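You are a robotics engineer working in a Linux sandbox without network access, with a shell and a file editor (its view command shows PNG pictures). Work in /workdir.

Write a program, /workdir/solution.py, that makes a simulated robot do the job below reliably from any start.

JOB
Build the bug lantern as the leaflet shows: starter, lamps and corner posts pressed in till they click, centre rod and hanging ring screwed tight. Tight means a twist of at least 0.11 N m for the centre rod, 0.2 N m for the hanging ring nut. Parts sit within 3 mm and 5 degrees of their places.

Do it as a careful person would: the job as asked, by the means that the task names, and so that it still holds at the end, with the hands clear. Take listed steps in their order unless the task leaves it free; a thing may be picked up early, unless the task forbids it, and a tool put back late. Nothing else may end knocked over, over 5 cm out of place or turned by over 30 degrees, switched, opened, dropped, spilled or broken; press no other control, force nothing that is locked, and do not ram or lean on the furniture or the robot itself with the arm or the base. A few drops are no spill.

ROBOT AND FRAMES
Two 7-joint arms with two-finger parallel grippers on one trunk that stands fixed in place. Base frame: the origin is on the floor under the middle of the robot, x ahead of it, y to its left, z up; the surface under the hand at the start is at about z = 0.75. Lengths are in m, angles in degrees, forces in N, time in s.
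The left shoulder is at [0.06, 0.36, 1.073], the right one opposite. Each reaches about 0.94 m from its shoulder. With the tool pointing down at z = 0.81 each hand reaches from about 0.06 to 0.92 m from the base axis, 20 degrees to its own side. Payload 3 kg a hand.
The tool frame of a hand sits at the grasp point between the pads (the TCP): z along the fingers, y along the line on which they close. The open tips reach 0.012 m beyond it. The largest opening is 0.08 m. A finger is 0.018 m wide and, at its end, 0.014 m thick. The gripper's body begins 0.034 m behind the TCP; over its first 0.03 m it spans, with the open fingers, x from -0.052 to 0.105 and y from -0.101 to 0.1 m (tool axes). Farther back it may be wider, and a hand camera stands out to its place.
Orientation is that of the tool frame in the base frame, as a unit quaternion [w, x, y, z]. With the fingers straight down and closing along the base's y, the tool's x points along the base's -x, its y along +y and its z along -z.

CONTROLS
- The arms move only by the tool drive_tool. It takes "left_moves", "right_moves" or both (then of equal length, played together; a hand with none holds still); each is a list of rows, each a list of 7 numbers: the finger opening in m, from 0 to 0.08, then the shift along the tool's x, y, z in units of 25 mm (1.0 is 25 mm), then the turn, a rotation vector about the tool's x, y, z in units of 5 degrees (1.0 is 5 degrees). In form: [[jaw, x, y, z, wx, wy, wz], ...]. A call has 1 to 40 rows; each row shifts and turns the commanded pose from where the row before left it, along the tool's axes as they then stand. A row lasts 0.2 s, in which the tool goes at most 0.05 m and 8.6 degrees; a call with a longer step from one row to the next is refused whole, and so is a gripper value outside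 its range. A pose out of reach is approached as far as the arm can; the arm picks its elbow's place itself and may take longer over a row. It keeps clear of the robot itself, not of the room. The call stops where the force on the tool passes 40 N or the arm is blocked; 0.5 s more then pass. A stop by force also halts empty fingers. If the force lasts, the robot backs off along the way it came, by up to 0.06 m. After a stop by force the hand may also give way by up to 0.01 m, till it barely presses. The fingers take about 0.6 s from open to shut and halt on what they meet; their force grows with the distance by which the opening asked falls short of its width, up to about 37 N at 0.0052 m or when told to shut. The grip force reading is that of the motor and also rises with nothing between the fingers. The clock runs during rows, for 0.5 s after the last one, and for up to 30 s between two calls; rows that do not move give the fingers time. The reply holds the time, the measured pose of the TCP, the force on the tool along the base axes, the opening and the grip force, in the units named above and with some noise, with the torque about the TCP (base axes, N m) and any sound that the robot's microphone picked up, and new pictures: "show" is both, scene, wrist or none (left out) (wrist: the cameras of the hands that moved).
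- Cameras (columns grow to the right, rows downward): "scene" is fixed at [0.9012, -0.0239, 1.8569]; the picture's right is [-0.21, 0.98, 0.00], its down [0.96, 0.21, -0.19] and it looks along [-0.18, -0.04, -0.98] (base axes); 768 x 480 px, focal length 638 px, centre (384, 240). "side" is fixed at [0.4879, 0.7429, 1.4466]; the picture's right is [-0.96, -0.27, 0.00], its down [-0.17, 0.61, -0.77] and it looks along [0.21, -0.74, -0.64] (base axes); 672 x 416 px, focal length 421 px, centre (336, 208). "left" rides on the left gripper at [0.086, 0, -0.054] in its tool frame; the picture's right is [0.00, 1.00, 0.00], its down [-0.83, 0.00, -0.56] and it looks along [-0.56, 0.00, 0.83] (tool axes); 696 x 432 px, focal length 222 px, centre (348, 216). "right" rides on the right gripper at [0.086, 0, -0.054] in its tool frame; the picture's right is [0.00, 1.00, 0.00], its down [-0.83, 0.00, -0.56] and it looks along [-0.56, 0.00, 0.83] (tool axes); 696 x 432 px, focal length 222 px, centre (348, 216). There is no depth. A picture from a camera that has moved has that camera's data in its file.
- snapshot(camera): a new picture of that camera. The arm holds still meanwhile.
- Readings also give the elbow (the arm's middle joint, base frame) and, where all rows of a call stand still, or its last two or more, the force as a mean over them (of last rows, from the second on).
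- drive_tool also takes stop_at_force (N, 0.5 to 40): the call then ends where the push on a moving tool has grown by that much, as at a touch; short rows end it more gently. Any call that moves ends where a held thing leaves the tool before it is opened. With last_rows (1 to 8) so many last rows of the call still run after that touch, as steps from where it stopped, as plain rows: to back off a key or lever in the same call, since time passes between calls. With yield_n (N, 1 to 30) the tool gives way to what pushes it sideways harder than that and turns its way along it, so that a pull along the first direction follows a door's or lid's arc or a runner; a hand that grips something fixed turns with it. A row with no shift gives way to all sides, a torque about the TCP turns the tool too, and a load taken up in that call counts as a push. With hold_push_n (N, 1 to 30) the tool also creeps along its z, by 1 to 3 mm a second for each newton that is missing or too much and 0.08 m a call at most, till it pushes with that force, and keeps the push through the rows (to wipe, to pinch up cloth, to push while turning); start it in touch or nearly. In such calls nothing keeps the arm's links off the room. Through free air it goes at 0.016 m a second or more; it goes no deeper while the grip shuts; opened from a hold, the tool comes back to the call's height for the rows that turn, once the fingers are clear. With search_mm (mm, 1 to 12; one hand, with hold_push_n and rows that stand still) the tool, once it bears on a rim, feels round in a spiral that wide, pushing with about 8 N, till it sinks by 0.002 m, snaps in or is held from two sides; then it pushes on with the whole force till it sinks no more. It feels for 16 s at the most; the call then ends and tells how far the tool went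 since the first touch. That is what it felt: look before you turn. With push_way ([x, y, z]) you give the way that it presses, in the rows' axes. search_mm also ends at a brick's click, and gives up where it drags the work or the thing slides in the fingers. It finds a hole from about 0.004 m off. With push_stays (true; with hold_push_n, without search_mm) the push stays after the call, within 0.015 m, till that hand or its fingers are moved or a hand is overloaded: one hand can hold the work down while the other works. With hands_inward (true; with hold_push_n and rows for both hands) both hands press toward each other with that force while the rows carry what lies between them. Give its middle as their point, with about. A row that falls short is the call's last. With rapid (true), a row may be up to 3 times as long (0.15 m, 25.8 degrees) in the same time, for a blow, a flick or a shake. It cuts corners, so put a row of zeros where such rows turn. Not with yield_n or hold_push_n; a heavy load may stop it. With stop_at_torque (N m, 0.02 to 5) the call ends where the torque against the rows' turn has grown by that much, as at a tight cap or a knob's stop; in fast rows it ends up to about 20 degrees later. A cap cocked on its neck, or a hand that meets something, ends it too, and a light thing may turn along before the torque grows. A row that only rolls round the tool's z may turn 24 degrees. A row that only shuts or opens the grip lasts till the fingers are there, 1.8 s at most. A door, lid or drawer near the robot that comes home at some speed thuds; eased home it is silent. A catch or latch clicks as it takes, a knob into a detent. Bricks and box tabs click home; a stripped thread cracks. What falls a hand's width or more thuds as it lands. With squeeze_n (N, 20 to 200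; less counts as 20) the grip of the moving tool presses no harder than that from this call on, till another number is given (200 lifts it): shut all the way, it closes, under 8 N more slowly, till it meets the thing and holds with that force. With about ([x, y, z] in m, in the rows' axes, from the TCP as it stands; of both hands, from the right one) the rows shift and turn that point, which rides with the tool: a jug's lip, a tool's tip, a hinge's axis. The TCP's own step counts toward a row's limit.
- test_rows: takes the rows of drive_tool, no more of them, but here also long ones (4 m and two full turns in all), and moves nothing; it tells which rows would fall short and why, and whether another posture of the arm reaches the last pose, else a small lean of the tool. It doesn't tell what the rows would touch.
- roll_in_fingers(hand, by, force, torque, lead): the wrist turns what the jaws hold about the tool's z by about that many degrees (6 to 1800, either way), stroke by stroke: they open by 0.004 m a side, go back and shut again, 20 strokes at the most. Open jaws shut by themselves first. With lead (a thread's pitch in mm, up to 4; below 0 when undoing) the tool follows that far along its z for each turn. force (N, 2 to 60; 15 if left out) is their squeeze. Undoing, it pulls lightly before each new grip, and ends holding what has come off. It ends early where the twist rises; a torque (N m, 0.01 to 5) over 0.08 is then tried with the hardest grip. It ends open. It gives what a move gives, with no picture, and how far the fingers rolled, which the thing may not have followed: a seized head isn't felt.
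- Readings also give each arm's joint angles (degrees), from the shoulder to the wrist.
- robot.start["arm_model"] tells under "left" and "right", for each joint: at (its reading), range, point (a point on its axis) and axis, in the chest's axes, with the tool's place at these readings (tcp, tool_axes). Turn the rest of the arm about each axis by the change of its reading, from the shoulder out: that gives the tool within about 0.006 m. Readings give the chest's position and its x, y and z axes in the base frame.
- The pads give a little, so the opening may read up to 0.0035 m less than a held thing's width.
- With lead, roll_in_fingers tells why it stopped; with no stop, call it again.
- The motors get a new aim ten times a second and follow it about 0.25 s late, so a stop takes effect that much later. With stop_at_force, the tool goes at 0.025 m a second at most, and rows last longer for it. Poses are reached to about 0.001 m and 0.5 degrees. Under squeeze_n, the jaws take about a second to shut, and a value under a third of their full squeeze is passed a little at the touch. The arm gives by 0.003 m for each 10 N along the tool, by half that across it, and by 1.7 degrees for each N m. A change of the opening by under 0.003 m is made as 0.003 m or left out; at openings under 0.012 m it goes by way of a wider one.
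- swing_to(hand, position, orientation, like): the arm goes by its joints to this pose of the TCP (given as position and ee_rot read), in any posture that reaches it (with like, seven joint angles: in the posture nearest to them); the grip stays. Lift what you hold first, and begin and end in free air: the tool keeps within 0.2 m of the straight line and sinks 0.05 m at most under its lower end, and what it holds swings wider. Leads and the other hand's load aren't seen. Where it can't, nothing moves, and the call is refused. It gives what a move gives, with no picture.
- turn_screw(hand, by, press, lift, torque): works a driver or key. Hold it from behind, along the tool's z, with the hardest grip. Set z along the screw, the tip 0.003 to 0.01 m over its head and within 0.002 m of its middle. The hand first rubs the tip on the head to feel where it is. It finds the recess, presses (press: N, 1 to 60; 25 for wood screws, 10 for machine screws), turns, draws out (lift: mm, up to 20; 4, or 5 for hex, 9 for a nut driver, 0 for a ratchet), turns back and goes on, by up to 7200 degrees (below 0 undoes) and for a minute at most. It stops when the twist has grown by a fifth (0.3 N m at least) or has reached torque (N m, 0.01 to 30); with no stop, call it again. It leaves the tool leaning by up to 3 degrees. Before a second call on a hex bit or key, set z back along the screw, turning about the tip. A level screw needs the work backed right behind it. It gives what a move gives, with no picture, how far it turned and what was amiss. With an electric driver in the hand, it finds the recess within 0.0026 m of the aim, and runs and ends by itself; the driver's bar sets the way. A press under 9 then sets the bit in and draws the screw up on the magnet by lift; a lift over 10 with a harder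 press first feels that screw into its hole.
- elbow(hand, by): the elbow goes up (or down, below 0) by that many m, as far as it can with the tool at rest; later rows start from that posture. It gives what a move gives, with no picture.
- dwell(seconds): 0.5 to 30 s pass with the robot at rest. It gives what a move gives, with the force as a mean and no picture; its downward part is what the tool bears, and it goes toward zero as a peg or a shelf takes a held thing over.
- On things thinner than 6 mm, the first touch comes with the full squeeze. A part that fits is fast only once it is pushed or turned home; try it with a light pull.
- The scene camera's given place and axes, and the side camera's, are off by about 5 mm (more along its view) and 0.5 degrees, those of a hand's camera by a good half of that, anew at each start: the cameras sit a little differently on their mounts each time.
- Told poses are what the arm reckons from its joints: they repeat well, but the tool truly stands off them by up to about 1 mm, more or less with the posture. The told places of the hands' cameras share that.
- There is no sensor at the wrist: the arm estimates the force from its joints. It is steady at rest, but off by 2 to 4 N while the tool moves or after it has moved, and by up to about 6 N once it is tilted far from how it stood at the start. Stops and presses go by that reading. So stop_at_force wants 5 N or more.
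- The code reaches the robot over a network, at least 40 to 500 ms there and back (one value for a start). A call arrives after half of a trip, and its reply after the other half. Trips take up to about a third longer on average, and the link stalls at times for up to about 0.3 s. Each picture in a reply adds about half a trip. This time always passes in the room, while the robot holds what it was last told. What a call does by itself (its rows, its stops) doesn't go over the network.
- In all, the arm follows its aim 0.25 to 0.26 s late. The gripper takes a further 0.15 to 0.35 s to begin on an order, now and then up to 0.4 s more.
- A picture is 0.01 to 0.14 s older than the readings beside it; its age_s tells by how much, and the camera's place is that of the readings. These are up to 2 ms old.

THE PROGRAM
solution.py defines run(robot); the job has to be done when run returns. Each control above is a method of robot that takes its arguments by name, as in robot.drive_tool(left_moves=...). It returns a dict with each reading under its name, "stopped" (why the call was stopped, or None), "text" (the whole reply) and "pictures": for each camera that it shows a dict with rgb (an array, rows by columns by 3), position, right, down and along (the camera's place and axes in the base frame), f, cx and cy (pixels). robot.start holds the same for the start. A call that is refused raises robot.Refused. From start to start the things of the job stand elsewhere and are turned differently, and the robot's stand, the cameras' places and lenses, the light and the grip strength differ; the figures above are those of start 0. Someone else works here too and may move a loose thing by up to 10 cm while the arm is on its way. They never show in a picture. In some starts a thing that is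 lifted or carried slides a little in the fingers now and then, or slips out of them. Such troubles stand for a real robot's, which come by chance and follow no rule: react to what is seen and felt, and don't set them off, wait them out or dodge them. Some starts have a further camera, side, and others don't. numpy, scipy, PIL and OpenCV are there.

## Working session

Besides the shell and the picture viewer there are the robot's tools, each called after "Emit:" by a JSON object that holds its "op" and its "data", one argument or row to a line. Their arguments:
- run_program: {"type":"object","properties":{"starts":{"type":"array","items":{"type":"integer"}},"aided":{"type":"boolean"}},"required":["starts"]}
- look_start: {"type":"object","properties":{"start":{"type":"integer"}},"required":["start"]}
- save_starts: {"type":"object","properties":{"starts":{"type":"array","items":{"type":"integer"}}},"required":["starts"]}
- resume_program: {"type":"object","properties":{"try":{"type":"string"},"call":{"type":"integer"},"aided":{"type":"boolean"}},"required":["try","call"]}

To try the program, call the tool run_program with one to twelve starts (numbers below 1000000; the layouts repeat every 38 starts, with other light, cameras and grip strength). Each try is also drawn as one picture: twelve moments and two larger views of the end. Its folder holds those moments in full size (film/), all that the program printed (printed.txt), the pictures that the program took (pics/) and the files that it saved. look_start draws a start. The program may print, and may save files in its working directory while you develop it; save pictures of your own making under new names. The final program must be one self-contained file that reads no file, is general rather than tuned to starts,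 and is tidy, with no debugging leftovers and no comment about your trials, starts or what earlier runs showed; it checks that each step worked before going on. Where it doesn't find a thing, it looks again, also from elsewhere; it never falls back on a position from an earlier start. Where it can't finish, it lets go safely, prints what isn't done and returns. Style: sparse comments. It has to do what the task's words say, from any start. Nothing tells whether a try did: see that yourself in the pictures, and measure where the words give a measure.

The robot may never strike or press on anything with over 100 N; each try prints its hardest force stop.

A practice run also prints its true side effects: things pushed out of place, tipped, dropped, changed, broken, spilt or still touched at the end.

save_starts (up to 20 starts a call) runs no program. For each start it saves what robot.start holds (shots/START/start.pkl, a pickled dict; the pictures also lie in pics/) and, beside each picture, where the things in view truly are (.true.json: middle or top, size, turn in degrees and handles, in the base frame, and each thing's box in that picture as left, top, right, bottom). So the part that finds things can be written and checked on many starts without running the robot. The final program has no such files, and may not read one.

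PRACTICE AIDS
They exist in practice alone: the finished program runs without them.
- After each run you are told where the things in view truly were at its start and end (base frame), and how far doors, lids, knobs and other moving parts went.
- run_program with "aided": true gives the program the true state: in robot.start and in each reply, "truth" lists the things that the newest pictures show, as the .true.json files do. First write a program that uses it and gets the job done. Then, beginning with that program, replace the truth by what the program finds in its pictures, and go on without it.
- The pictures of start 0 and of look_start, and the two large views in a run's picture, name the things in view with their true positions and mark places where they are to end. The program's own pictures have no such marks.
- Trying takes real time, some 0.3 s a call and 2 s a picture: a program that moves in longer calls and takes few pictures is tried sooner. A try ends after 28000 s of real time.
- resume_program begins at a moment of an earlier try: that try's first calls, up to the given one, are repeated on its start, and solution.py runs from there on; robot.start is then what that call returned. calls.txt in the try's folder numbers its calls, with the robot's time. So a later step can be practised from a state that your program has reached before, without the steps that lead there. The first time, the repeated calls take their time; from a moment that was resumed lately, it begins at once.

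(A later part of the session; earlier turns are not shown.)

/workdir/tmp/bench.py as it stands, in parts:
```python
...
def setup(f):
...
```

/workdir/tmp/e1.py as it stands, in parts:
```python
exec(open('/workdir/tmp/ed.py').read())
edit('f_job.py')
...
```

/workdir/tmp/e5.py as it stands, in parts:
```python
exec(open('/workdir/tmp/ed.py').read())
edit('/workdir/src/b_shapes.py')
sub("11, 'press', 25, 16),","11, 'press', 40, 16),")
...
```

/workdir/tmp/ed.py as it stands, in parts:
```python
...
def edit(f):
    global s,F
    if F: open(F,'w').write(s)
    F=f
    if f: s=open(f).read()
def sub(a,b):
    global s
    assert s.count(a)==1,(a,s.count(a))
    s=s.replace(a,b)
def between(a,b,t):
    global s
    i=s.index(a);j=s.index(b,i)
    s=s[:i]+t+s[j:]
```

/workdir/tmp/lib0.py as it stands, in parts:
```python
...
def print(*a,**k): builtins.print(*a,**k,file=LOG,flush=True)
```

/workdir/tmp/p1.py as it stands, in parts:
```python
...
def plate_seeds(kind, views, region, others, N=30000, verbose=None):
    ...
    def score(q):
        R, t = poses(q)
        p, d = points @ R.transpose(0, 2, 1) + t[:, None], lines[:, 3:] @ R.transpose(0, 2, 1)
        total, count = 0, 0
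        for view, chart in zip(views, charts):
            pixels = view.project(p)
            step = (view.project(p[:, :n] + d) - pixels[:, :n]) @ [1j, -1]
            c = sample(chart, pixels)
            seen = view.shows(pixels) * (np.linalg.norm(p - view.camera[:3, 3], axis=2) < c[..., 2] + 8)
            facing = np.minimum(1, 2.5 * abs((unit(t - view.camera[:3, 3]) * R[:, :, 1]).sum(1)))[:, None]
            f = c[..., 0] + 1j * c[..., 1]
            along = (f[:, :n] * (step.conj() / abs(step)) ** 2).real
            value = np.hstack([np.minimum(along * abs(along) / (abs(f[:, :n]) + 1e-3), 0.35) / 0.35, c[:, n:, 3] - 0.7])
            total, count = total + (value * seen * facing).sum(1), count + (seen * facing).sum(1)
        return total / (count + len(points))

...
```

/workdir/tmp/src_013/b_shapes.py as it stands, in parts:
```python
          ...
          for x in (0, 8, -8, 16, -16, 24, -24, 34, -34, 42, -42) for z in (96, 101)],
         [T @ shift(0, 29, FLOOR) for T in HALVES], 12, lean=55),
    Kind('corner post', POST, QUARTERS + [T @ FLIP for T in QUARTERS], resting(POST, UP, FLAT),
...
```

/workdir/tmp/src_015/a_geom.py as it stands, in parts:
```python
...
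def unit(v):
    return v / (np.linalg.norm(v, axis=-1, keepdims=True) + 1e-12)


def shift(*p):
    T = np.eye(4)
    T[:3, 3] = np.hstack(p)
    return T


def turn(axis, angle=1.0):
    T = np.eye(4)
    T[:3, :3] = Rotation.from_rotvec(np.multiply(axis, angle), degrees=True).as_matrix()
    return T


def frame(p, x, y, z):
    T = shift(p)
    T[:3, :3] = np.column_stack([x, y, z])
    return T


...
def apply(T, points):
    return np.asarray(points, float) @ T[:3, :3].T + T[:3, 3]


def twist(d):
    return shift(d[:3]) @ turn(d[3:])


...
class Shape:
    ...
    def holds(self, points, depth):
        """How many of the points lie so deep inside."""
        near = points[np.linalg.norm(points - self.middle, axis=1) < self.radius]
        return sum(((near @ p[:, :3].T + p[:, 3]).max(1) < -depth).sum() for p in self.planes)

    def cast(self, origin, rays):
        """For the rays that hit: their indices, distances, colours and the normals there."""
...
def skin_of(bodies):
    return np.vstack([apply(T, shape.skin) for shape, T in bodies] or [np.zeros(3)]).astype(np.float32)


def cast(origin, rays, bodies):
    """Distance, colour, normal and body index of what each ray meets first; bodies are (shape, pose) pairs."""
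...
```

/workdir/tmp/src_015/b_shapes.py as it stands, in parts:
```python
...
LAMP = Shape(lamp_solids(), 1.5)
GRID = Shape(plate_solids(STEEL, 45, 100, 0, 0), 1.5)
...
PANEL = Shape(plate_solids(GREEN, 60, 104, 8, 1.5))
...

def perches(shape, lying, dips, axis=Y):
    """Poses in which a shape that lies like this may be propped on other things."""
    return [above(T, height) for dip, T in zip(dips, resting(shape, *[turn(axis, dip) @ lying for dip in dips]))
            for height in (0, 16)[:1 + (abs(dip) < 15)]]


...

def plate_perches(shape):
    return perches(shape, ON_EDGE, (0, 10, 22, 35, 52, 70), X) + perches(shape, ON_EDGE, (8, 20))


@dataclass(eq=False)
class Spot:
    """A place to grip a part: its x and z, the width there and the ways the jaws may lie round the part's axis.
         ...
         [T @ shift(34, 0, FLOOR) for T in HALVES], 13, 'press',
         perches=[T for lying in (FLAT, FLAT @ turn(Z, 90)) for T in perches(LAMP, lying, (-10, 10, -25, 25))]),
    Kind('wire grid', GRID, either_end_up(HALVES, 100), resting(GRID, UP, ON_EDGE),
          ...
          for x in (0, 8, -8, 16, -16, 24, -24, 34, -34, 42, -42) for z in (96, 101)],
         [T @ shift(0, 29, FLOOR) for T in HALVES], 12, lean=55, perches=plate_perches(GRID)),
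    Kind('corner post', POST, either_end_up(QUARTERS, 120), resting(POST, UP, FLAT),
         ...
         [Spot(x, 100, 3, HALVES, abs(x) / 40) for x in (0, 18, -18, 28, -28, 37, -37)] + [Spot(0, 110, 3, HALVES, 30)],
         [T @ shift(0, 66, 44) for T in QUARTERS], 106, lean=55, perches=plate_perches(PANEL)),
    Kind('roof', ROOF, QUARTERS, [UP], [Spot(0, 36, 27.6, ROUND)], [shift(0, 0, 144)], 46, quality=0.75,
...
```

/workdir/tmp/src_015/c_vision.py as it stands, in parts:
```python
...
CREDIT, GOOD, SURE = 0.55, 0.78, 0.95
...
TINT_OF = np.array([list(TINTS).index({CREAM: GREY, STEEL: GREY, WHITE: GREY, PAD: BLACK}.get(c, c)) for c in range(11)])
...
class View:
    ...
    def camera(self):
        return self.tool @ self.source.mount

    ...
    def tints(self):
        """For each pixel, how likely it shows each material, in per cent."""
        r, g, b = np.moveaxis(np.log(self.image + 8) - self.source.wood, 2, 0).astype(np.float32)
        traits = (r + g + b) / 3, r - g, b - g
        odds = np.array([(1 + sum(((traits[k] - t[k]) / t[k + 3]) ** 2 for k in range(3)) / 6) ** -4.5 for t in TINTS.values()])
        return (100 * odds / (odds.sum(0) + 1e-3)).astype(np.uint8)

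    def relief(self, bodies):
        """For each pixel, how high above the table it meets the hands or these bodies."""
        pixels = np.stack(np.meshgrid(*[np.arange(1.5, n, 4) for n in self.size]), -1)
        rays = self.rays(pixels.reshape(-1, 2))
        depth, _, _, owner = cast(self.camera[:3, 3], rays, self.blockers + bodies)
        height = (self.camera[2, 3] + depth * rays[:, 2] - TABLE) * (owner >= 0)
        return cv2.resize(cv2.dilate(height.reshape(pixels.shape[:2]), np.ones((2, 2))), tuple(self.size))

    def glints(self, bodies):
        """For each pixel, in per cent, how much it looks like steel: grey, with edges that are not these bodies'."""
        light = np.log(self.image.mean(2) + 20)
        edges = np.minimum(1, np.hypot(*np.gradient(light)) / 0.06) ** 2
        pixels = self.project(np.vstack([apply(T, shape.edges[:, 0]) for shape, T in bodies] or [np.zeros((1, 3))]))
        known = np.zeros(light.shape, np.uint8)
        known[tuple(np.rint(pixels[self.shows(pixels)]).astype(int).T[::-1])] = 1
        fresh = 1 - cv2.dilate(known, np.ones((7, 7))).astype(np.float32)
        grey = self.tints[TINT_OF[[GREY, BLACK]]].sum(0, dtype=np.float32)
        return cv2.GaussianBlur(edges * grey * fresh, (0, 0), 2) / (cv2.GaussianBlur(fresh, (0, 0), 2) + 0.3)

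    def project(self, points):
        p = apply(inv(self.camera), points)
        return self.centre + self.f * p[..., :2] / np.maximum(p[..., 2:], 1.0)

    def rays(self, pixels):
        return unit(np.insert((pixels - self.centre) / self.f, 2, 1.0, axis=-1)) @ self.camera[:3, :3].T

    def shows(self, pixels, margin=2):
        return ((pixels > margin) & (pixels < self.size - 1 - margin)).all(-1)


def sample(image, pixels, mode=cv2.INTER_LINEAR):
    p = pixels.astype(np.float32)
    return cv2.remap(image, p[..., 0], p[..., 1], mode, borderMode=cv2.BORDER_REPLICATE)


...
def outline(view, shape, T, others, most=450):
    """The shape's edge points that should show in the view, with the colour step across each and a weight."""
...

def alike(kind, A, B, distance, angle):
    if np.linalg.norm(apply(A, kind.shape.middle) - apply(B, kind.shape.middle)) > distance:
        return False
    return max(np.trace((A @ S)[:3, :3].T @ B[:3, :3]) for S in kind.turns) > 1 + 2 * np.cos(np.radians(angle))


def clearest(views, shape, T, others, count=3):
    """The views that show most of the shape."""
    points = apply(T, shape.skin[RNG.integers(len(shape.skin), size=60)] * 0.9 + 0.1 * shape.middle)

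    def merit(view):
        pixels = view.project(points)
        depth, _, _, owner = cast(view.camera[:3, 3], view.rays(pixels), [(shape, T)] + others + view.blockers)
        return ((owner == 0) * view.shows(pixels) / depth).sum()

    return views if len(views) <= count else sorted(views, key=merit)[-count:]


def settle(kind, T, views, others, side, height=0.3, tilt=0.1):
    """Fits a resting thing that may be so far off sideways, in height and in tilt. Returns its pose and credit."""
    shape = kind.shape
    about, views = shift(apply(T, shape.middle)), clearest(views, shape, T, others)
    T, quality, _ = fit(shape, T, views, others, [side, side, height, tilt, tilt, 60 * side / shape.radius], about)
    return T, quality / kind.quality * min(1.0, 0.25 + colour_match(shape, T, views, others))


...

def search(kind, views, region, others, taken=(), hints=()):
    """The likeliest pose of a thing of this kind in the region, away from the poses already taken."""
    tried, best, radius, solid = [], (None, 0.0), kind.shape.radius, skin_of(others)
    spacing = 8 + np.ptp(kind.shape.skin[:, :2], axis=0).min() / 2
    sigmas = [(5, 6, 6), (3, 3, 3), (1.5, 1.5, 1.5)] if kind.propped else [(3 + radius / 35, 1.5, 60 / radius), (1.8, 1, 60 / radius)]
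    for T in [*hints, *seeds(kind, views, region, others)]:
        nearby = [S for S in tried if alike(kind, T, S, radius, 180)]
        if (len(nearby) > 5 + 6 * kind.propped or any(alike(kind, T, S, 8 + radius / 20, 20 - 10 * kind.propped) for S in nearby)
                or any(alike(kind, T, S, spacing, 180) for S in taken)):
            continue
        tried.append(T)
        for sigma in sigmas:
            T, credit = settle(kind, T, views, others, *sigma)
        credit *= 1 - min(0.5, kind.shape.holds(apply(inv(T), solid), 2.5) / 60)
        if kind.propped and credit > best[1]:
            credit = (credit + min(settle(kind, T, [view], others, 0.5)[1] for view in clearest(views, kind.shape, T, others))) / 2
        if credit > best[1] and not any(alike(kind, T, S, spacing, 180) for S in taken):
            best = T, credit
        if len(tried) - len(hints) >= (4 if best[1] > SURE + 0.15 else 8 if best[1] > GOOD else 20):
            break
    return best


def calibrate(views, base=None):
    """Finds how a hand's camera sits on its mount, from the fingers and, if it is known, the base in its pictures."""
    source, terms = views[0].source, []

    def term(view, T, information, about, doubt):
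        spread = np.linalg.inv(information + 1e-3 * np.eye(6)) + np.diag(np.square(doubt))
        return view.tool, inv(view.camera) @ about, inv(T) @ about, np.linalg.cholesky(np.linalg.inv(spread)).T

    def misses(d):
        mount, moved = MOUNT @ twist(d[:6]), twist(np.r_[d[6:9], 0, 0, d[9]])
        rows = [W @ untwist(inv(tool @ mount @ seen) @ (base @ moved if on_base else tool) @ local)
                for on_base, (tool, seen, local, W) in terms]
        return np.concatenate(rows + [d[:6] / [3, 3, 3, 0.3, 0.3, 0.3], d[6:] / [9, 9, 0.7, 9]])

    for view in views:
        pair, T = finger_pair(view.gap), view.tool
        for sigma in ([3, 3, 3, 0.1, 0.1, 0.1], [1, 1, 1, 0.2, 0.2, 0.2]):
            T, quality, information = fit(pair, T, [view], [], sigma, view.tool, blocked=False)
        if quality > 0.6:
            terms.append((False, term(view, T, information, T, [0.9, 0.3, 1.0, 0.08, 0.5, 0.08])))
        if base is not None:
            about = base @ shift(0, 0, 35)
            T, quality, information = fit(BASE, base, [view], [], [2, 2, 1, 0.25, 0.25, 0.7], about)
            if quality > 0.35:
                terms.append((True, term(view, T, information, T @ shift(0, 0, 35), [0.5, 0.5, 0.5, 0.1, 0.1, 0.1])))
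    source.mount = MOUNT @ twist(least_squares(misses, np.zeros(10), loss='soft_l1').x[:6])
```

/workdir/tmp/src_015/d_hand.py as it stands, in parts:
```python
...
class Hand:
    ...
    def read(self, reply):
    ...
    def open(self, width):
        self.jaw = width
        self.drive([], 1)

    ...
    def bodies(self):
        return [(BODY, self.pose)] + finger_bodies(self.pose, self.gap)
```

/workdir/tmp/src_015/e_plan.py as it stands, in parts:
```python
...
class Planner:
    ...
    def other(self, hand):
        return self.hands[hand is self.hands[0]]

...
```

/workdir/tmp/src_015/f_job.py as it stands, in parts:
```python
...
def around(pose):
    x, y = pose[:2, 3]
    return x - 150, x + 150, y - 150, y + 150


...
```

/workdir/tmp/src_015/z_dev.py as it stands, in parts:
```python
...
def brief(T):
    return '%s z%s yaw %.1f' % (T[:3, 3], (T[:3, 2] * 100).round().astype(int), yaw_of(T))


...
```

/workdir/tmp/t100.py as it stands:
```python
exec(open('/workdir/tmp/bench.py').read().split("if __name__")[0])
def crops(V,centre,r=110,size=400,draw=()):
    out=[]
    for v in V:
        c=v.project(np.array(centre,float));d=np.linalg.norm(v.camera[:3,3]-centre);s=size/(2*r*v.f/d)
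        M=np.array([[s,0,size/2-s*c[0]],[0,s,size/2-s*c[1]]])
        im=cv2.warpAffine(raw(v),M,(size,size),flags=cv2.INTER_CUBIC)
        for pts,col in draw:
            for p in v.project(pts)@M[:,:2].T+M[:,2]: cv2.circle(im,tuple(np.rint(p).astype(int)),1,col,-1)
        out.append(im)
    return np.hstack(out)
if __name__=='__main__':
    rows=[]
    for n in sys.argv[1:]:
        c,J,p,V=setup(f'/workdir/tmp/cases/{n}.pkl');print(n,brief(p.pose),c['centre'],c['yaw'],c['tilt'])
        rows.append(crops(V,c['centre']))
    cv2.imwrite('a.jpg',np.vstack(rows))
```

```bash
cd /workdir/src; cat ../tmp/ed.py; python3 - <<'E'
exec(open('/workdir/tmp/ed.py').read())
edit('c_vision.py')
between("    def glints(self, bodies):","    def project(self, points):",'''    def fresh(self, bodies, width):
        """1 for the pixels that are clear of these bodies' edges, else 0."""
        pixels = self.project(np.vstack([apply(T, shape.edges[:, 0]) for shape, T in bodies] or [np.zeros((1, 3))]))
        known = np.zeros(self.image.shape[:2], np.uint8)
        known[tuple(np.rint(pixels[self.shows(pixels)]).astype(int).T[::-1])] = 1
        return 1 - cv2.dilate(known, np.ones((width, width))).astype(np.float32)

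    def glints(self, bodies):
        """For each pixel, in per cent, how much it looks like steel: grey, with edges that are not these bodies'."""
        edges = np.minimum(1, np.hypot(*np.gradient(np.log(self.image.mean(2) + 20))) / 0.06) ** 2
        grey, fresh = self.tints[TINT_OF[[GREY, BLACK]]].sum(0, dtype=np.float32), self.fresh(bodies, 7)
        return cv2.GaussianBlur(edges * grey * fresh, (0, 0), 2) / (cv2.GaussianBlur(fresh, (0, 0), 2) + 0.3)

    def grain(self, bodies):
        """For each pixel, the way that the edges round it run, as a vector at twice their normal's angle."""
        down, right = np.gradient(np.log(self.image + 20), axis=(0, 1))
        field = ((right + 1j * down) ** 2).mean(2)
        field *= (0.6 + 0.4 * self.fresh(bodies, 5)) / (abs(field) + 0.025 ** 2)
        return cv2.GaussianBlur(np.float32(np.dstack([field.real, field.imag])), (0, 0), 1.8)

''')
sub('''def alike(kind, A, B, distance, angle):''','''def plate_seeds(kind, views, region, others):
    """The poses of a fallen plate, resting on whatever is there, whose rim and bars suit the pictures best."""
    (w, _, h), steps = kind.shape.high.max(0) - kind.shape.middle, np.linspace(-0.85, 0.85, 5)
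    lines = np.array([row for side in (1, -1) for t in steps for row in ((w * side, 0, h * t, *Z), (w * t, 0, h * side, *X))]
                     + [((w - 13) * t, 0, (h - 20) * u, *Z) for t in np.linspace(-1, 1, 4) for u in (-1, 0, 1)])
    rails = np.array([p for side in (1, -1) for t in steps for p in (((w - 4) * side, 0, 0.7 * h * t), (w * t, 0, (h - 7) * side))])
    face = np.array(list(itertools.product(np.linspace(-w, w, 7), [0], np.linspace(-h, h, 9))))
    solid, ground = skin_of(others), np.full((400, 400), TABLE, np.float32)
    np.maximum.at(ground, tuple(np.clip(np.rint(solid[:, 1::-1] / 4 + [200, 0]), 0, 399).astype(int).T), np.minimum(solid[:, 2], TABLE + 45))
    tint, n = TINT_OF[kind.shape.colours[0]], len(lines)
    charts = [np.float32(np.dstack([view.grain(others), view.relief(others), view.tints[tint] / 100])) for view in views]

    def placed(guesses):
        R = Rotation.from_euler('ZXY', guesses[:, 2:], degrees=True).as_matrix()
        p = face @ R.transpose(0, 2, 1)
        heights = sample(ground, (p[..., :2] + guesses[:, None, :2]) / 4 + [0, 200], cv2.INTER_NEAREST) - p[..., 2]
        return np.c_[guesses[:, :2], heights.max(1) + 1.5], R

    def score(guesses):
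        middles, R = placed(guesses)
        points, ways = np.vstack([lines[:, :3], rails]) @ R.transpose(0, 2, 1) + middles[:, None], lines[:, 3:] @ R.transpose(0, 2, 1)
        total, count = 0, points.shape[1]
        for view, chart in zip(views, charts):
            pixels = view.project(points)
            normals = (view.project(points[:, :n] + ways) - pixels[:, :n]) @ [-1j, -1]
            found = sample(chart, pixels)
            grain = found[:, :n, :2] @ [1, 1j]
            along = (grain * (normals.conj() / abs(normals)) ** 2).real
            merit = np.hstack([np.minimum(1, 3 * along * abs(along) / (abs(grain) + 1e-3)), found[:, n:, 3] - 0.8])
            facing = np.minimum(1, 3 * abs((unit(middles - view.camera[:3, 3]) * R[..., 1]).sum(1)))
            weight = view.shows(pixels) * (found[..., 2] < points[..., 2] - TABLE + 8) * facing[:, None]
            total, count = total + (merit * weight).sum(1), count + weight.sum(1)
        return total / count

    pool = []
    for _ in range(min(24, int(np.ptp(region[:2]) * np.ptp(region[2:]) / 9000))):
        guesses = RNG.uniform([region[0], region[2], -180, 0, 0], [region[1], region[3], 180, 100, 0], (8000, 5))
        guesses[:, 4] = RNG.choice([0, 0, 90], 8000) + RNG.normal(size=8000) * guesses[:, 3] / 4
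        guesses = guesses[np.argsort(-score(guesses))[:50]]
        for spread in np.geomspace(9, 2, 7):
            tries = guesses[:, None] + spread * RNG.normal(size=(50, 24, 5)) * np.linspace(0, 1, 24)[:, None] ** 0.7
            scores = score(tries.reshape(-1, 5)).reshape(50, 24)
            guesses = tries[np.arange(50), scores.argmax(1)]
        pool += zip(scores.max(1), *placed(guesses))
    return [frame(middle, *R.T) @ shift(-kind.shape.middle) for _, middle, R in sorted(pool, key=lambda p: -p[0])]


def alike(kind, A, B, distance, angle):''')
between("def search(kind, views, region, others","def calibrate(",'''def search(kind, views, region, others, taken=(), hints=()):
    """The likeliest pose of a thing of this kind in the region, away from the poses already taken."""
    shape, solid, tried, best = kind.shape, skin_of(others), [], (None, 0.0)
    spacing = 8 + np.ptp(shape.skin[:, :2], axis=0).min() / 2
    sigmas = [(3 + shape.radius / 35, 1.5, 60 / shape.radius), (1.8, 1, 60 / shape.radius)]

    def better(T):
        for sigma in [(5, 6, 6), (3, 3, 3), (1.5, 1.5, 1.5)] if kind.propped else sigmas:
            T, credit = settle(kind, T, views, others, *sigma)
        clashes = shape.holds(apply(inv(T), solid), 2.5)
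        if kind.propped and credit > best[1]:
            clashes += sum(other.holds(apply(inv(P) @ T, shape.skin), 3.5) for other, P in others) / 2
            credit = 0.6 * credit + 0.4 * min(settle(kind, T, [view], others, 0.5)[1] for view in clearest(views, shape, T, others))
        credit *= 1 - min(0.5, clashes / 60)
        return (T, credit) if credit > best[1] and not any(alike(kind, T, S, spacing, 180) for S in taken) else best

    for T in [*hints, *(plate_seeds if kind.plate else seeds)(kind, views, region, others)]:
        nearby = [S for S in tried if alike(kind, T, S, shape.radius, 180)]
        if (len(nearby) > 5 + 10 * kind.propped or any(alike(kind, T, S, spacing, 180) for S in taken)
                or any(alike(kind, T, S, 8 + shape.radius / 20, 20 - 10 * kind.propped) for S in nearby)):
            continue
        tried.append(T)
        best = better(T)
        if len(tried) - len(hints) >= (4 if best[1] > SURE + 0.15 else 8 if best[1] > GOOD + 0.15 * kind.propped else 20 + 10 * kind.propped):
            break
    for k in range(16 * kind.propped):
        if best[0] is not None and (k < 3 or best[1] < SURE + 0.1):
            jolt = twist(RNG.normal(size=6) * [4, 4, 6, 7, 7, 7]) @ turn(Y if kind.plate else Z, k % 2 * (90 if kind.plate else RNG.uniform(0, 180)))
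            best = better(best[0] @ shift(shape.middle) @ jolt @ shift(-shape.middle))
    return best


''')
edit('b_shapes.py')
between("def plate_perches(shape):","@dataclass(eq=False)\nclass Spot:","")
sub(", lean=55, perches=plate_perches(GRID))",", lean=55)")
sub(", lean=55, perches=plate_perches(PANEL))",", lean=55)")
sub("def perches(shape, lying, dips, axis=Y):","def perches(shape, lying, dips):")
sub("turn(axis, dip) @ lying","turn(Y, dip) @ lying")
sub("perches(LAMP, lying, (-10, 10, -25, 25))","perches(LAMP, lying, (0, -10, 10, -25, 25))")
edit(None)
E
cd ../tmp; (OMP_NUM_THREADS=1 timeout 560 python3 bench.py 2 grid > b1.txt &  OMP_NUM_THREADS=1 timeout 560 python3 bench.py 2 panel 1004 > b2.txt; wait); cat b1.txt b2.txt
```

```text
s=F=None
def edit(f):
    global s,F
    if F: open(F,'w').write(s)
    F=f
    if f: s=open(f).read()
def sub(a,b):
    global s
    assert s.count(a)==1,(a,s.count(a))
    s=s.replace(a,b)
def between(a,b,t):
    global s
    i=s.index(a);j=s.index(b,i)
    s=s[:i]+t+s[j:]
013_start0_023 grid 4 2/0.69 2/0.69 24s
013_start2_028 grid 0 0/1.18 0/1.26 14s
014_start13_056 grid 4 3/0.61 3/0.61 27s
014_start13_061 grid 12 !112/1.05 0/0.87 37s
014_start3_067 grid 20 !90/0.89 !98/0.90 59s
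015_start1011_072 grid -1 0/1.29 0/1.43 24s
bad 3 of 12
013_start10_078 panel 19 !16/0.75 5/0.90 121s
013_start6_055 panel 0 2/0.88 2/0.91 37s
014_start13_114 panel 27 0/0.93 0/0.88 38s
014_start18_115 panel 3 2/0.68 2/0.65 22s
```

```bash
cd /workdir/tmp; cat > t101.py <<'E'
exec(open('/workdir/tmp/t100.py').read().split("if __name__=='__main__':\n    rows")[0])
rows=[]
for n in sys.argv[1:]:
    c,J,p,V=setup(f'/workdir/tmp/cases/{n}.pkl');kind=p.kind.fallen;O=J.bodies(p);taken=[t.pose for t in J.all(kind.name) if t is not p]
    t0=time.process_time();S=plate_seeds(kind,V,around(p.pose),O);t1=time.process_time();U=[];res=[]
    for T in S:
        if len(U)<14 and not any(alike(kind,T,u,12,10) for u in U) and not any(alike(kind,T,u,10,180) for u in taken): U.append(T)
    for T in U:
        e0=np.linalg.norm(apply(T,kind.shape.middle)-c['centre'])
        for sg in [(5,6,6),(3,3,3),(1.5,1.5,1.5)]: T,cr=settle(kind,T,V,O,*sg)
        per=[settle(kind,T,[v],O,.5)[1] for v in V]
        cl=kind.shape.holds(apply(inv(T),skin_of(O)),2.5),sum(o.holds(apply(inv(P)@T,kind.shape.skin),3.5) for o,P in O)
        e=np.linalg.norm(apply(T,kind.shape.middle)-c['centre']);res.append((cr,e,T))
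        print('%3.0f->%3.0f %.2f'%(e0,e,cr),np.round(per,2),cl,[len(outline(v,kind.shape,T,O+v.blockers,3000)[0]) for v in V],brief(T))
    print(n,'seeds %.0fs rest %.0fs'%(t1-t0,time.process_time()-t1))
    bad=max([r for r in res if r[1]>6],key=lambda r:r[0])[2];good=min(res,key=lambda r:r[1])[2]
    rows.append(crops(V,c['centre'],150,draw=[(apply(bad,kind.shape.edges[::3,0]),(0,0,255)),(apply(good,kind.shape.edges[::6,0]),(0,255,0))]))
cv2.imwrite('a.jpg',np.vstack(rows))
E
OMP_NUM_THREADS=1 python3 t101.py 014_start3_067 014_start13_061 013_start10_078
```

```text
 70-> 61 0.50 [0.6 0.5 0.6 0.5] (np.int64(0), np.int64(0)) [459, 509, 312, 474] [720.4 242.6 766.8] z[-100    0    4] yaw -90.2
 85-> 86 0.65 [0.5 0.7 0.7 0.6] (np.int64(0), np.int64(0)) [564, 597, 528, 577] [721.6 214.6 768.2] z[-100    0   -1] yaw -90.2
 86-> 77 0.55 [0.5 0.8 0.8 0.4] (np.int64(0), np.int64(0)) [369, 140, 224, 429] [714.8 221.2 796.3] z[-99  -5 -11] yaw -74.4
 56-> 61 0.62 [0.7 0.6 0.4 0.6] (np.int64(0), np.int64(0)) [539, 618, 435, 584] [620.5 242.5 766.6] z[100  -2   8] yaw 87.2
 70-> 59 0.57 [0.6 0.6 0.6 0.5] (np.int64(0), np.int64(0)) [524, 579, 414, 546] [621.8 243.9 766.5] z[100  -1  10] yaw 89.9
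 90-> 95 0.70 [0.4 0.8 0.9 0.5] (np.int64(0), np.int64(0)) [598, 541, 406, 672] [719.7 200.  787.1] z[-100    1    0] yaw -91.0
 88-> 79 0.66 [0.5 0.7 0.9 0.6] (np.int64(0), np.int64(0)) [352, 231, 226, 390] [727.8 215.8 788.7] z[-100    1   -3] yaw -87.4
 72-> 78 0.71 [0.5 1.  0.7 0.6] (np.int64(0), np.int64(0)) [545, 360, 327, 567] [696.  217.2 794.2] z[-98   9  20] yaw -117.9
 61-> 51 0.67 [0.8 0.6 0.4 0.6] (np.int64(0), np.int64(0)) [296, 411, 337, 257] [618.7 245.  796. ] z[100  -2  -1] yaw 92.9
 74-> 76 0.79 [0.5 1.  0.7 0.5] (np.int64(0), np.int64(0)) [562, 381, 350, 574] [696.6 218.3 796.7] z[-98  10  20] yaw -117.9
 41-> 39 0.55 [0.6 0.4 0.5 0.5] (np.int64(0), np.int64(0)) [467, 604, 438, 425] [613.6 270.5 794.6] z[ 97 -23  -4] yaw 80.5
 76-> 74 0.62 [0.5 0.7 0.7 0.3] (np.int64(0), np.int64(0)) [413, 396, 315, 432] [717.9 227.1 768.7] z[-100    1    1] yaw -91.0
 73-> 72 0.73 [0.6 1.  0.6 0.5] (np.int64(0), np.int64(0)) [545, 284, 334, 592] [713.7 223.3 807.8] z[-100    0   -1] yaw -88.9
 76-> 80 0.58 [0.5 0.6 0.7 0.5] (np.int64(0), np.int64(0)) [615, 621, 552, 653] [609.3 219.2 777.8] z[100   0   0] yaw 89.8
014_start3_067 seeds 8s rest 10s
134->134 1.03 [0.6 0.5 1.5 1.3] (np.int64(0), np.int64(0)) [608, 453, 245, 134] [645.1 217.3 798. ] z[  1 100   5] yaw 165.8
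 90-> 98 0.68 [0.3 0.6 0.6 0.8] (np.int64(0), np.int64(0)) [482, 327, 233, 289] [640.1 258.9 786.4] z[  -1 -100   -1] yaw 176.6
 89-> 90 1.07 [0.6 0.5 1.5 1.4] (np.int64(0), np.int64(0)) [580, 457, 301, 167] [645.9 159.6 801.9] z[ -1 100  -2] yaw -173.8
158->160 0.71 [0.6 1.4 0.2 0.3] (np.int64(0), np.int64(0)) [644, 412, 206, 433] [642.5 345.3 814. ] z[  -1 -100   -8] yaw 146.0
160->158 0.66 [0.4 1.4 0.4 0.3] (np.int64(0), np.int64(0)) [677, 496, 230, 389] [643.3 244.  821.6] z[ -1  99 -13] yaw -131.5
154->153 0.97 [0.5 0.5 1.1 1. ] (np.int64(0), np.int64(0)) [668, 584, 216, 148] [636.5 277.6 759.4] z[21 26 94] yaw 93.4
 86-> 91 0.77 [0.5 1.3 0.3 0.3] (np.int64(0), np.int64(0)) [608, 324, 389, 431] [638.4 150.2 809.2] z[ -2  98 -18] yaw -121.1
110->113 0.60 [0.4 0.5 0.4 0.6] (np.int64(0), np.int64(0)) [600, 433, 136, 323] [641.9 287.8 793.7] z[   1 -100    7] yaw -161.1
167->175 0.71 [0.4 0.4 1.3 1.1] (np.int64(0), np.int64(0)) [665, 556, 140, 143] [636.1 306.  756.7] z[23 17 96] yaw 91.9
 76-> 78 1.06 [0.5 0.5 1.3 1.4] (np.int64(0), np.int64(0)) [603, 445, 331, 186] [649.5 137.9 817. ] z[ -8  94 -34] yaw -121.3
141->145 0.98 [0.4 0.5 1.5 1.1] (np.int64(0), np.int64(0)) [666, 570, 243, 154] [636.7 271.  760.8] z[21 22 95] yaw 93.1
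 83-> 81 0.54 [0.6 0.5 0.3 0.6] (np.int64(0), np.int64(0)) [554, 468, 175, 326] [643.1 233.6 801.8] z[  -1 -100   -7] yaw 161.4
157->154 0.62 [0.6 0.7 0.7 0.8] (np.int64(0), np.int64(0)) [498, 531, 235, 231] [657.6 247.2 809.4] z[ -1  98 -21] yaw -157.6
109->107 1.00 [0.5 0.4 1.5 1.2] (np.int64(0), np.int64(0)) [637, 463, 384, 177] [637.1 231.7 762.9] z[22  9 97] yaw 91.2
014_start13_061 seeds 9s rest 13s
 54-> 55 0.36 [0.8 0.1 0.8 0.3] (np.int64(0), np.int64(0)) [145, 1008, 189, 420] [604.  343.7 813.4] z[100   1  -2] yaw 91.7
226->231 0.60 [0.7 0.5 0.5 0.5] (np.int64(0), np.int64(1)) [462, 752, 44, 158] [630.2  56.2 795.5] z[-17  32  93] yaw -147.4
 51-> 47 0.38 [0.7 0.1 0.7 0.3] (np.int64(0), np.int64(0)) [613, 1135, 255, 368] [632.7 335.9 825.4] z[ 99   4 -10] yaw 100.4
 82-> 84 0.21 [0.3 0.1 0.2 0.2] (np.int64(0), np.int64(0)) [432, 1077, 467, 212] [603.2 374.8 809. ] z[100   0   0] yaw 90.2
 25-> 21 0.95 [0.9 1.3 0.7 0.7] (np.int64(0), np.int64(0)) [325, 284, 411, 239] [667.2 308.1 754.9] z[ -4   6 100] yaw 0.0
244->251 0.26 [0.1 0.3 0.3 0. ] (np.int64(0), np.int64(0)) [379, 397, 375, 0] [842.3 171.2 814.6] z[ 52 -73 -44] yaw 54.9
 56-> 48 0.36 [0.7 0.1 0.6 0.3] (np.int64(0), np.int64(0)) [579, 1105, 288, 388] [635.7 336.8 823.9] z[100   3  -9] yaw 99.6
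 16-> 13 0.43 [0.3 0.6 0.3 0.4] (np.int64(0), np.int64(0)) [1140, 353, 1176, 1177] [720.6 293.3 813.9] z[-100    4   -1] yaw -90.4
 31-> 34 0.46 [0.6 0.1 0.5 0.9] (np.int64(0), np.int64(0)) [224, 1274, 252, 634] [626.2 325.2 818.7] z[100   0  -2] yaw 92.4
186->193 0.37 [0.2 0.5 0.2 0.4] (np.int64(0), np.int64(0)) [1381, 168, 1360, 109] [689.2  86.7 849.9] z[-90  43  -3] yaw -113.4
183->176 0.31 [0.1 0.5 0.1 0.4] (np.int64(0), np.int64(0)) [1408, 522, 1410, 376] [687.3 107.  844. ] z[-93  34 -17] yaw -98.4
190->187 0.32 [0.1 0.5 0.1 0.3] (np.int64(0), np.int64(0)) [1400, 526, 1121, 709] [658.5 101.7 845.6] z[-90  37 -25] yaw -100.1
225->230 0.18 [0.1 0.2 0.2 0. ] (np.int64(0), np.int64(0)) [389, 650, 574, 0] [876.9 169.1 776.9] z[-54 -54  64] yaw -65.1
 33-> 31 0.75 [0.3 1.4 0.1 0.4] (np.int64(0), np.int64(0)) [628, 421, 690, 437] [605.1 312.5 819.3] z[100   0  -2] yaw -108.3
013_start10_078 seeds 12s rest 18s
```

View /workdir/tmp/a.jpg

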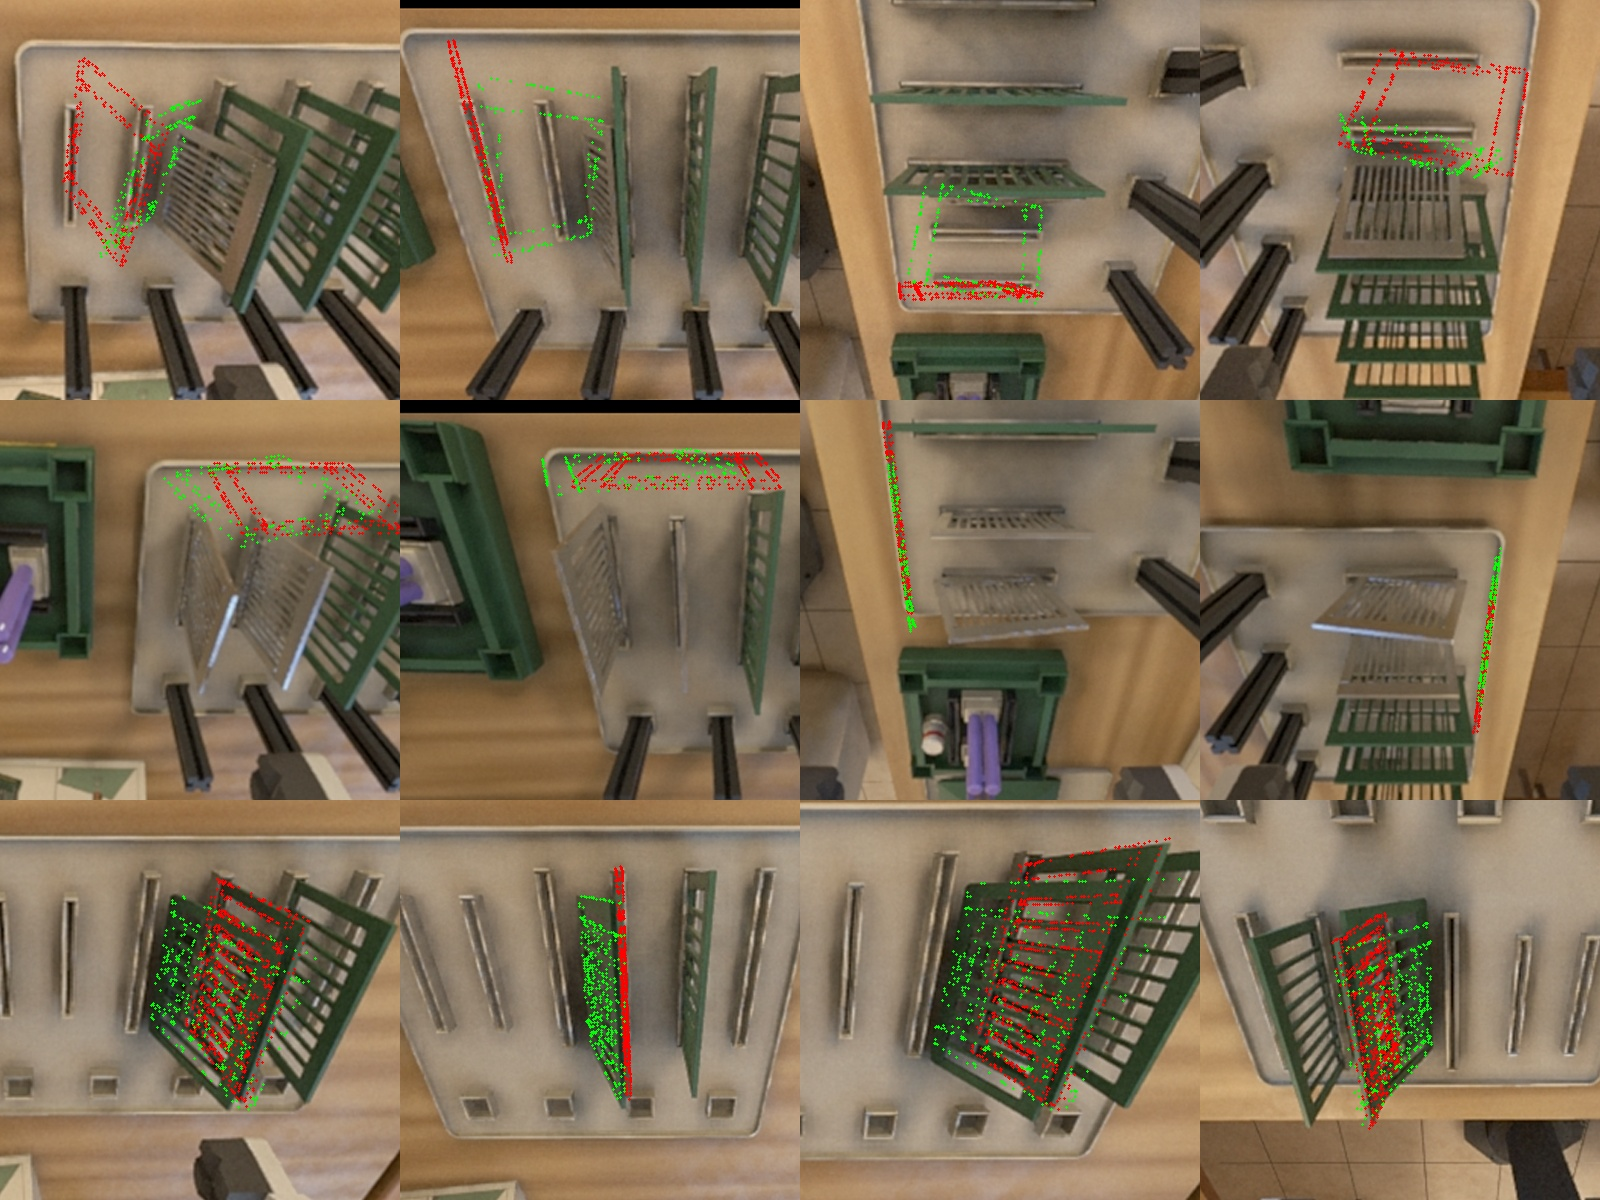

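```bash
cd /workdir/src; python3 - <<'E'
exec(open('/workdir/tmp/ed.py').read())
edit('c_vision.py')
sub("@ [-1j, -1]","@ [1j, -1]")
between("def clearest(","def settle(",'''def clearest(views, kind, T, others, count=3):
    """The views that show most of the thing. Seen edge-on, a fallen plate would pass for any line."""
    shape = kind.shape
    points = apply(T, shape.skin[RNG.integers(len(shape.skin), size=60)] * 0.9 + 0.1 * shape.middle)

    def facing(view):
        return abs(unit(points.mean(0) - view.camera[:3, 3]) @ T[:3, 1])

    def merit(view):
        pixels = view.project(points)
        depth, _, _, owner = cast(view.camera[:3, 3], view.rays(pixels), [(shape, T)] + others + view.blockers)
        return ((owner == 0) * view.shows(pixels) / depth).sum()

    if kind.plate and kind.propped:
        views = [view for k, view in enumerate(sorted(views, key=facing, reverse=True)) if k < 2 or facing(view) > 0.2]
    return views if len(views) <= count else sorted(views, key=merit)[-count:]


''')
sub("clearest(views, shape, T, others)\n    T, quality","clearest(views, kind, T, others)\n    T, quality")
sub("for view in clearest(views, shape, T, others))","for view in clearest(views, kind, T, others))")
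edit(None)
E
cd ../tmp; sed -i 's/if len(U)<14/if len(U)<8/' t101.py; OMP_NUM_THREADS=1 python3 t101.py 014_start3_067 014_start13_061 013_start10_078
```

```text
  2->  1 1.13 [1.  0.9 0.5 1.2] (np.int64(0), np.int64(0)) [410, 357, 144, 407] [676.6 277.7 753.6] z[ 0 34 94] yaw -179.8
 85-> 86 0.68 [0.6 0.7 0.7 0.6] (np.int64(0), np.int64(0)) [562, 597, 531, 576] [721.4 214.6 768.3] z[-100    0   -1] yaw -90.2
 81-> 86 0.66 [0.6 0.7 0.7 0.6] (np.int64(0), np.int64(0)) [564, 598, 530, 579] [721.3 214.6 768.2] z[-100    1   -1] yaw -90.3
 70-> 88 0.58 [0.6 0.5 0.5 0.4] (np.int64(0), np.int64(0)) [538, 491, 455, 547] [612.8 212.2 772.9] z[100   0   0] yaw 89.7
 82-> 86 0.65 [0.6 0.7 0.8 0.6] (np.int64(0), np.int64(0)) [587, 597, 529, 571] [616.  215.3 767.7] z[100  -1   0] yaw 89.5
 70-> 77 0.59 [0.6 0.9 0.4 0.7] (np.int64(0), np.int64(0)) [393, 263, 253, 441] [713.9 218.3 791.8] z[-100   -1    3] yaw -94.6
  7->  1 1.15 [1.1 0.9 0.5 1.2] (np.int64(0), np.int64(0)) [409, 362, 149, 424] [676.5 277.7 753.6] z[ 0 34 94] yaw -179.7
 16->  9 0.97 [0.9 0.8 0.9 1. ] (np.int64(0), np.int64(0)) [429, 314, 126, 456] [684.5 276.4 757.1] z[ 0 32 95] yaw -180.0
014_start3_067 seeds 11s rest 7s
  7->  0 0.81 [0.7 1.  1.  0.8] (np.int64(0), np.int64(0)) [499, 502, 484, 496] [705.7 153.9 762.8] z[20  0 98] yaw 179.5
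104->114 0.62 [0.5 0.8 0.7 0.5] (np.int64(0), np.int64(0)) [620, 445, 232, 368] [641.7 189.9 802.8] z[ -1 100  -6] yaw -162.0
 93-> 96 0.60 [0.5 0.8 0.6 0.6] (np.int64(0), np.int64(0)) [596, 417, 217, 340] [641.  161.6 800.7] z[  0 100  -5] yaw -164.8
 95->103 0.57 [0.5 0.7 0.9 1. ] (np.int64(0), np.int64(0)) [561, 335, 308, 358] [643.3 174.5 805. ] z[ -2  98 -19] yaw -130.3
 96->105 0.56 [0.5 0.6 1.  0.7] (np.int64(0), np.int64(0)) [651, 540, 329, 403] [632.2 211.1 762.5] z[20 35 91] yaw 92.3
118->125 0.58 [0.4 0.7 0.7 0.8] (np.int64(0), np.int64(0)) [489, 290, 211, 280] [641.8 302.4 788.3] z[   0 -100    3] yaw -171.3
156->160 0.67 [0.7 0.7 0.3 0.2] (np.int64(0), np.int64(0)) [644, 466, 163, 339] [642.9 345.8 809.2] z[  -1 -100   -6] yaw 163.0
135->138 0.62 [0.7 0.7 0.3 0.3] (np.int64(0), np.int64(0)) [638, 470, 191, 391] [643.2 320.4 807.6] z[   0 -100   -1] yaw 176.4
014_start13_061 seeds 10s rest 5s
  1->  1 1.01 [0.9 0.7 1.1 1. ] (np.int64(0), np.int64(0)) [966, 612, 1001, 887] [676.6 277.  753.6] z[ 0 33 94] yaw 179.9
 13->  5 0.84 [0.9 0.8 1.  1. ] (np.int64(0), np.int64(0)) [1037, 609, 1061, 907] [676.5 277.4 760.2] z[ 0 36 93] yaw 179.6
 16-> 14 0.40 [0.4 0.5 0.4 0.4] (np.int64(0), np.int64(0)) [1165, 379, 1192, 1117] [715.1 290.5 810.3] z[-100    5   -6] yaw -79.7
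 17-> 13 0.63 [0.7 0.6 0.7 0.7] (np.int64(0), np.int64(0)) [1013, 562, 1054, 924] [665.  276.5 756. ] z[-1 36 93] yaw 179.7
 13-> 11 0.73 [0.8 0.5 0.8 0.6] (np.int64(0), np.int64(0)) [966, 644, 1078, 887] [688.2 276.9 753.6] z[ 0 33 94] yaw 179.7
 94-> 88 0.26 [0.4 0.1 0.4 0.3] (np.int64(0), np.int64(0)) [172, 883, 243, 165] [603.7 377.  814.6] z[100   3  -3] yaw 94.4
 24-> 17 0.68 [0.8 1.2 0.7 0.6] (np.int64(0), np.int64(0)) [353, 270, 418, 279] [677.8 308.3 753.8] z[ -2   6 100] yaw -1.0
 11->  5 0.88 [0.8 0.8 0.9 1. ] (np.int64(0), np.int64(0)) [1009, 627, 1055, 905] [676.5 277.6 760.4] z[ 0 36 93] yaw 179.7
013_start10_078 seeds 9s rest 8s
```

```bash
cd /workdir/tmp; rm -rf src_b; cp -r ../src src_b; (SRC=/workdir/tmp/src_b OMP_NUM_THREADS=1 nohup python3 bench.py 2 _ > b1.txt 2>&1 &); cat t54.py | head -20; sed -n 1,60p mock.py | cut -c1-200
```

```text
exec(open('rv.py').read())
np.set_printoptions(precision=0)
def job_at(run,t):
    R=Run(run); i=max(k for k,r in enumerate(R.rec) if r['t']<=t)
    n=int(run.split('start')[1])%38
    d=pickle.load(open(f'/workdir/shots/{n}/start.pkl','rb'))
    J=Job(type('R',(),{'start':d,'Refused':Exception}))
    for th,(name,T,h) in zip(J.things,R.state(i)):
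        th.place,th.holder=T,None
    for th,(name,T,h) in zip(J.things,R.state(i)):
        if h in('base','rack','tray'): th.put(T,getattr(J,h))
    return R,i,J
if __name__=='__main__':
  for run,t in (('011_start40',559),('011_start66',481)):
    R,i,J=job_at(run,t); h=J.hands[1]
    print(run,h.arm.points[0],J.tray.pose[:3,3],yaw_of(J.tray.pose))
    for p in J.all('lamp')+J.all('hanging ring')+J.all('starter'):
        print(p.kind.name,p.holder and p.holder.kind.name,p.pose[:3,3],100*p.pose[:3,2],100*p.pose[:3,0],'in tray',apply(inv(J.tray.pose),apply(p.pose,p.kind.shape.middle)), [ (t['centre'],t['yaw'],t['tilt']) for k in range(8) for t in [R.truth(k,p.kind.name,apply(p.pose,p.kind.shape.middle))] if t][:1])
    p=[p for p in J.all('lamp') if p.holder is None][0]
    m=apply(p.pose,[0,0,61])-h.arm.points[0]
# usage: mock.py [render] starts...
exec(open('/workdir/tmp/dev.py').read())
exec(compile(open('/workdir/src/z_dev.py').read(),'/workdir/src/z_dev.py','exec'))
REV={v:k for k,v in TRUE_NAMES.items()}
class Mock:
    class Refused(Exception): pass
    def __init__(s,n,render):
        s.d=pickle.load(open(f'/workdir/shots/{n}/start.pkl','rb'));s.render=render;s.t=0;rng=np.random.default_rng(n)
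        W=true_world(n);s.things=[Thing(KINDS[REV.get(k,k)],T) for k,v in W.items() for T in v]
        for t in s.things:
            low=apply(t.place,t.kind.shape.skin)[:,2].min()-TABLE
            t.place=above(t.place,(4 if low>2 else 0)-low)
        mid=(W['rack'][0]+W['tray'][0])[:3,3]/2
        s.things.append(Thing(KINDS['leaflet'],at(mid[0]+rng.uniform(205,240),mid[1]+rng.uniform(20,110),750,rng.uniform(-12,12))))
        tree=cKDTree([p for p in skin_of([(t.kind.shape,t.pose) for t in s.things]) if p[2]>756])
        R={**pickle.load(open('/workdir/tmp/ringsA.pkl','rb'))[0],**pickle.load(open('/workdir/tmp/ringsB.pkl','rb'))[0]};T=R[n]
        if n in(1,30): T=shift(np.r_[(apply(W['tray'][0],[100,60,0] if n==1 else [0,-60,0])-apply(T,RING.middle))[:2],0])@T
        T=Planner.grounded(type('P',(),{'parts':[]}),Thing(KINDS['hanging ring']),T,100,30);loc=apply(inv(W['tray'][0]),apply(T,RING.middle));T=above(T,4*(loc[0]<125))
        T=min((shift(d,0)@T for d in rng.normal(size=(200,2))*3),key=lambda P:np.linalg.norm((P-T)[:2,3])+50*(tree.query(apply(P,RING.skin))[0].min()<2.5))
        s.things.append(Thing(KINDS['hanging ring'],T))
        s.base=[t for t in s.things if t.kind.name=='base'][0]
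        s.H={}
        for h in('left','right'):
            H=s.H[h]=Hand(type('R',(),{'start':s.d}),h);H.arm.low,H.arm.high=np.array(s.d['arm_model'][h]['range']).T;H.arm.low[3]=30;H.cmd=H.pose;H.push=0;H.mount=MOUNT@twist(rng.normal(size=6)*[1.8,
        s.start=dict(s.d);s.start['pictures']={h:s.picture(h) for h in s.H};s.start['truth']=s.truth();s.warned=set()
    def truth(s): return [dict(name=TRUE_NAMES.get(t.kind.name,t.kind.name),centre=apply(t.pose,t.kind.shape.middle)/1000,yaw=round(yaw_of(t.pose),1),tilt=round(angle_between(t.pose[:3,2],Z),1)) for t
    def picture(s,h):
        H=s.H[h];C=H.pose@MOUNT;rgb=np.full((432,696,3),100,np.uint8)
        if s.render:
            M=H.pose@H.mount;px=np.stack(np.meshgrid(np.arange(696),np.arange(432)),-1).reshape(-1,2)+RNG.uniform(-.4,.4,(696*432,2))
            rays=unit(np.c_[(px-[347.5,215.5])/222,np.ones(len(px))])@M[:3,:3].T
            B=[(t.kind.shape,t.pose) for t in s.things]+[(PALM,H.pose)]+finger_bodies(H.pose,H.gap)+s.H['left' if h=='right' else 'right'].bodies()
            out=[]
            for r in np.array_split(rays,8):
                d,c,n,o=cast(M[:3,3],r,B);out.append(COLOURS[c]*(0.75+0.3*(n@unit(np.array([-.5,.4,.7]))))[:,None])
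            rgb=cv2.GaussianBlur(np.vstack(out).reshape(432,696,3),(0,0),.6).clip(0,255).astype(np.uint8)
        return dict(rgb=rgb,position=C[:3,3]/1000,right=C[:3,0],down=C[:3,1],along=C[:3,2],f=222,cx=348,cy=216)
    def reply(s,stopped=None,**k):
        r=dict(stopped=stopped,text='',time_s=s.t,truth=s.truth(),**k)
        for h,H in s.H.items():
            x,y,z,w=Rotation.from_matrix(H.pose[:3,:3]).as_quat()
            r.update({h+'_position':H.pose[:3,3]/1000,h+'_ee_rot':[w,x,y,z],h+'_joint angles':H.joints,h+'_finger_gap':H.gap/1000,h+'_wrist_force':[0,0,round(1.7*H.push,1)],h+'_torque':[0,0,.35*bool(H
        return r
    def snapshot(s,camera): s.t+=.4;return dict(pictures={camera:s.picture(camera)},truth=s.truth())
    def test_rows(s,**k): return dict(text='')
    def dwell(s,**k): return s.reply()
    def roll_in_fingers(s,**k): return s.reply()
    def swing_to(s,hand,position,orientation,like):
        note('WARN swing');H=s.H[hand];H.joints=np.array(like);H.cmd=H.pose=H.arm.forward(H.joints[None])[0][0];return s.reply()
    def warn(s,*a):
        if a[:3] not in s.warned: s.warned.add(a[:3]);note('WARN',*a)
    def drive_tool(s,**k):
        h='left' if 'left_moves' in k else 'right';H=s.H[h];O=s.H['left' if h=='right' else 'right'];rows=k[h+'_moves'];assert 0<len(rows)<=40;s.t+=.6;heard={}
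        for row in rows:
            assert all(type(v) is float for v in row) and 0<=row[0]<=.08
            d=np.r_[np.array(row[1:4])*25,np.array(row[4:])*5];assert np.linalg.norm(d[:3])<=50 and np.linalg.norm(d[3:])<=(8.6 if d[:5].any() else 24)
            s.t+=max(.2,np.linalg.norm(d[:3])/25*('stop_at_force' in k))
            jaw=row[0]*1000
            if jaw!=H.jaw: s.t+=.8
            H.jaw=jaw
```

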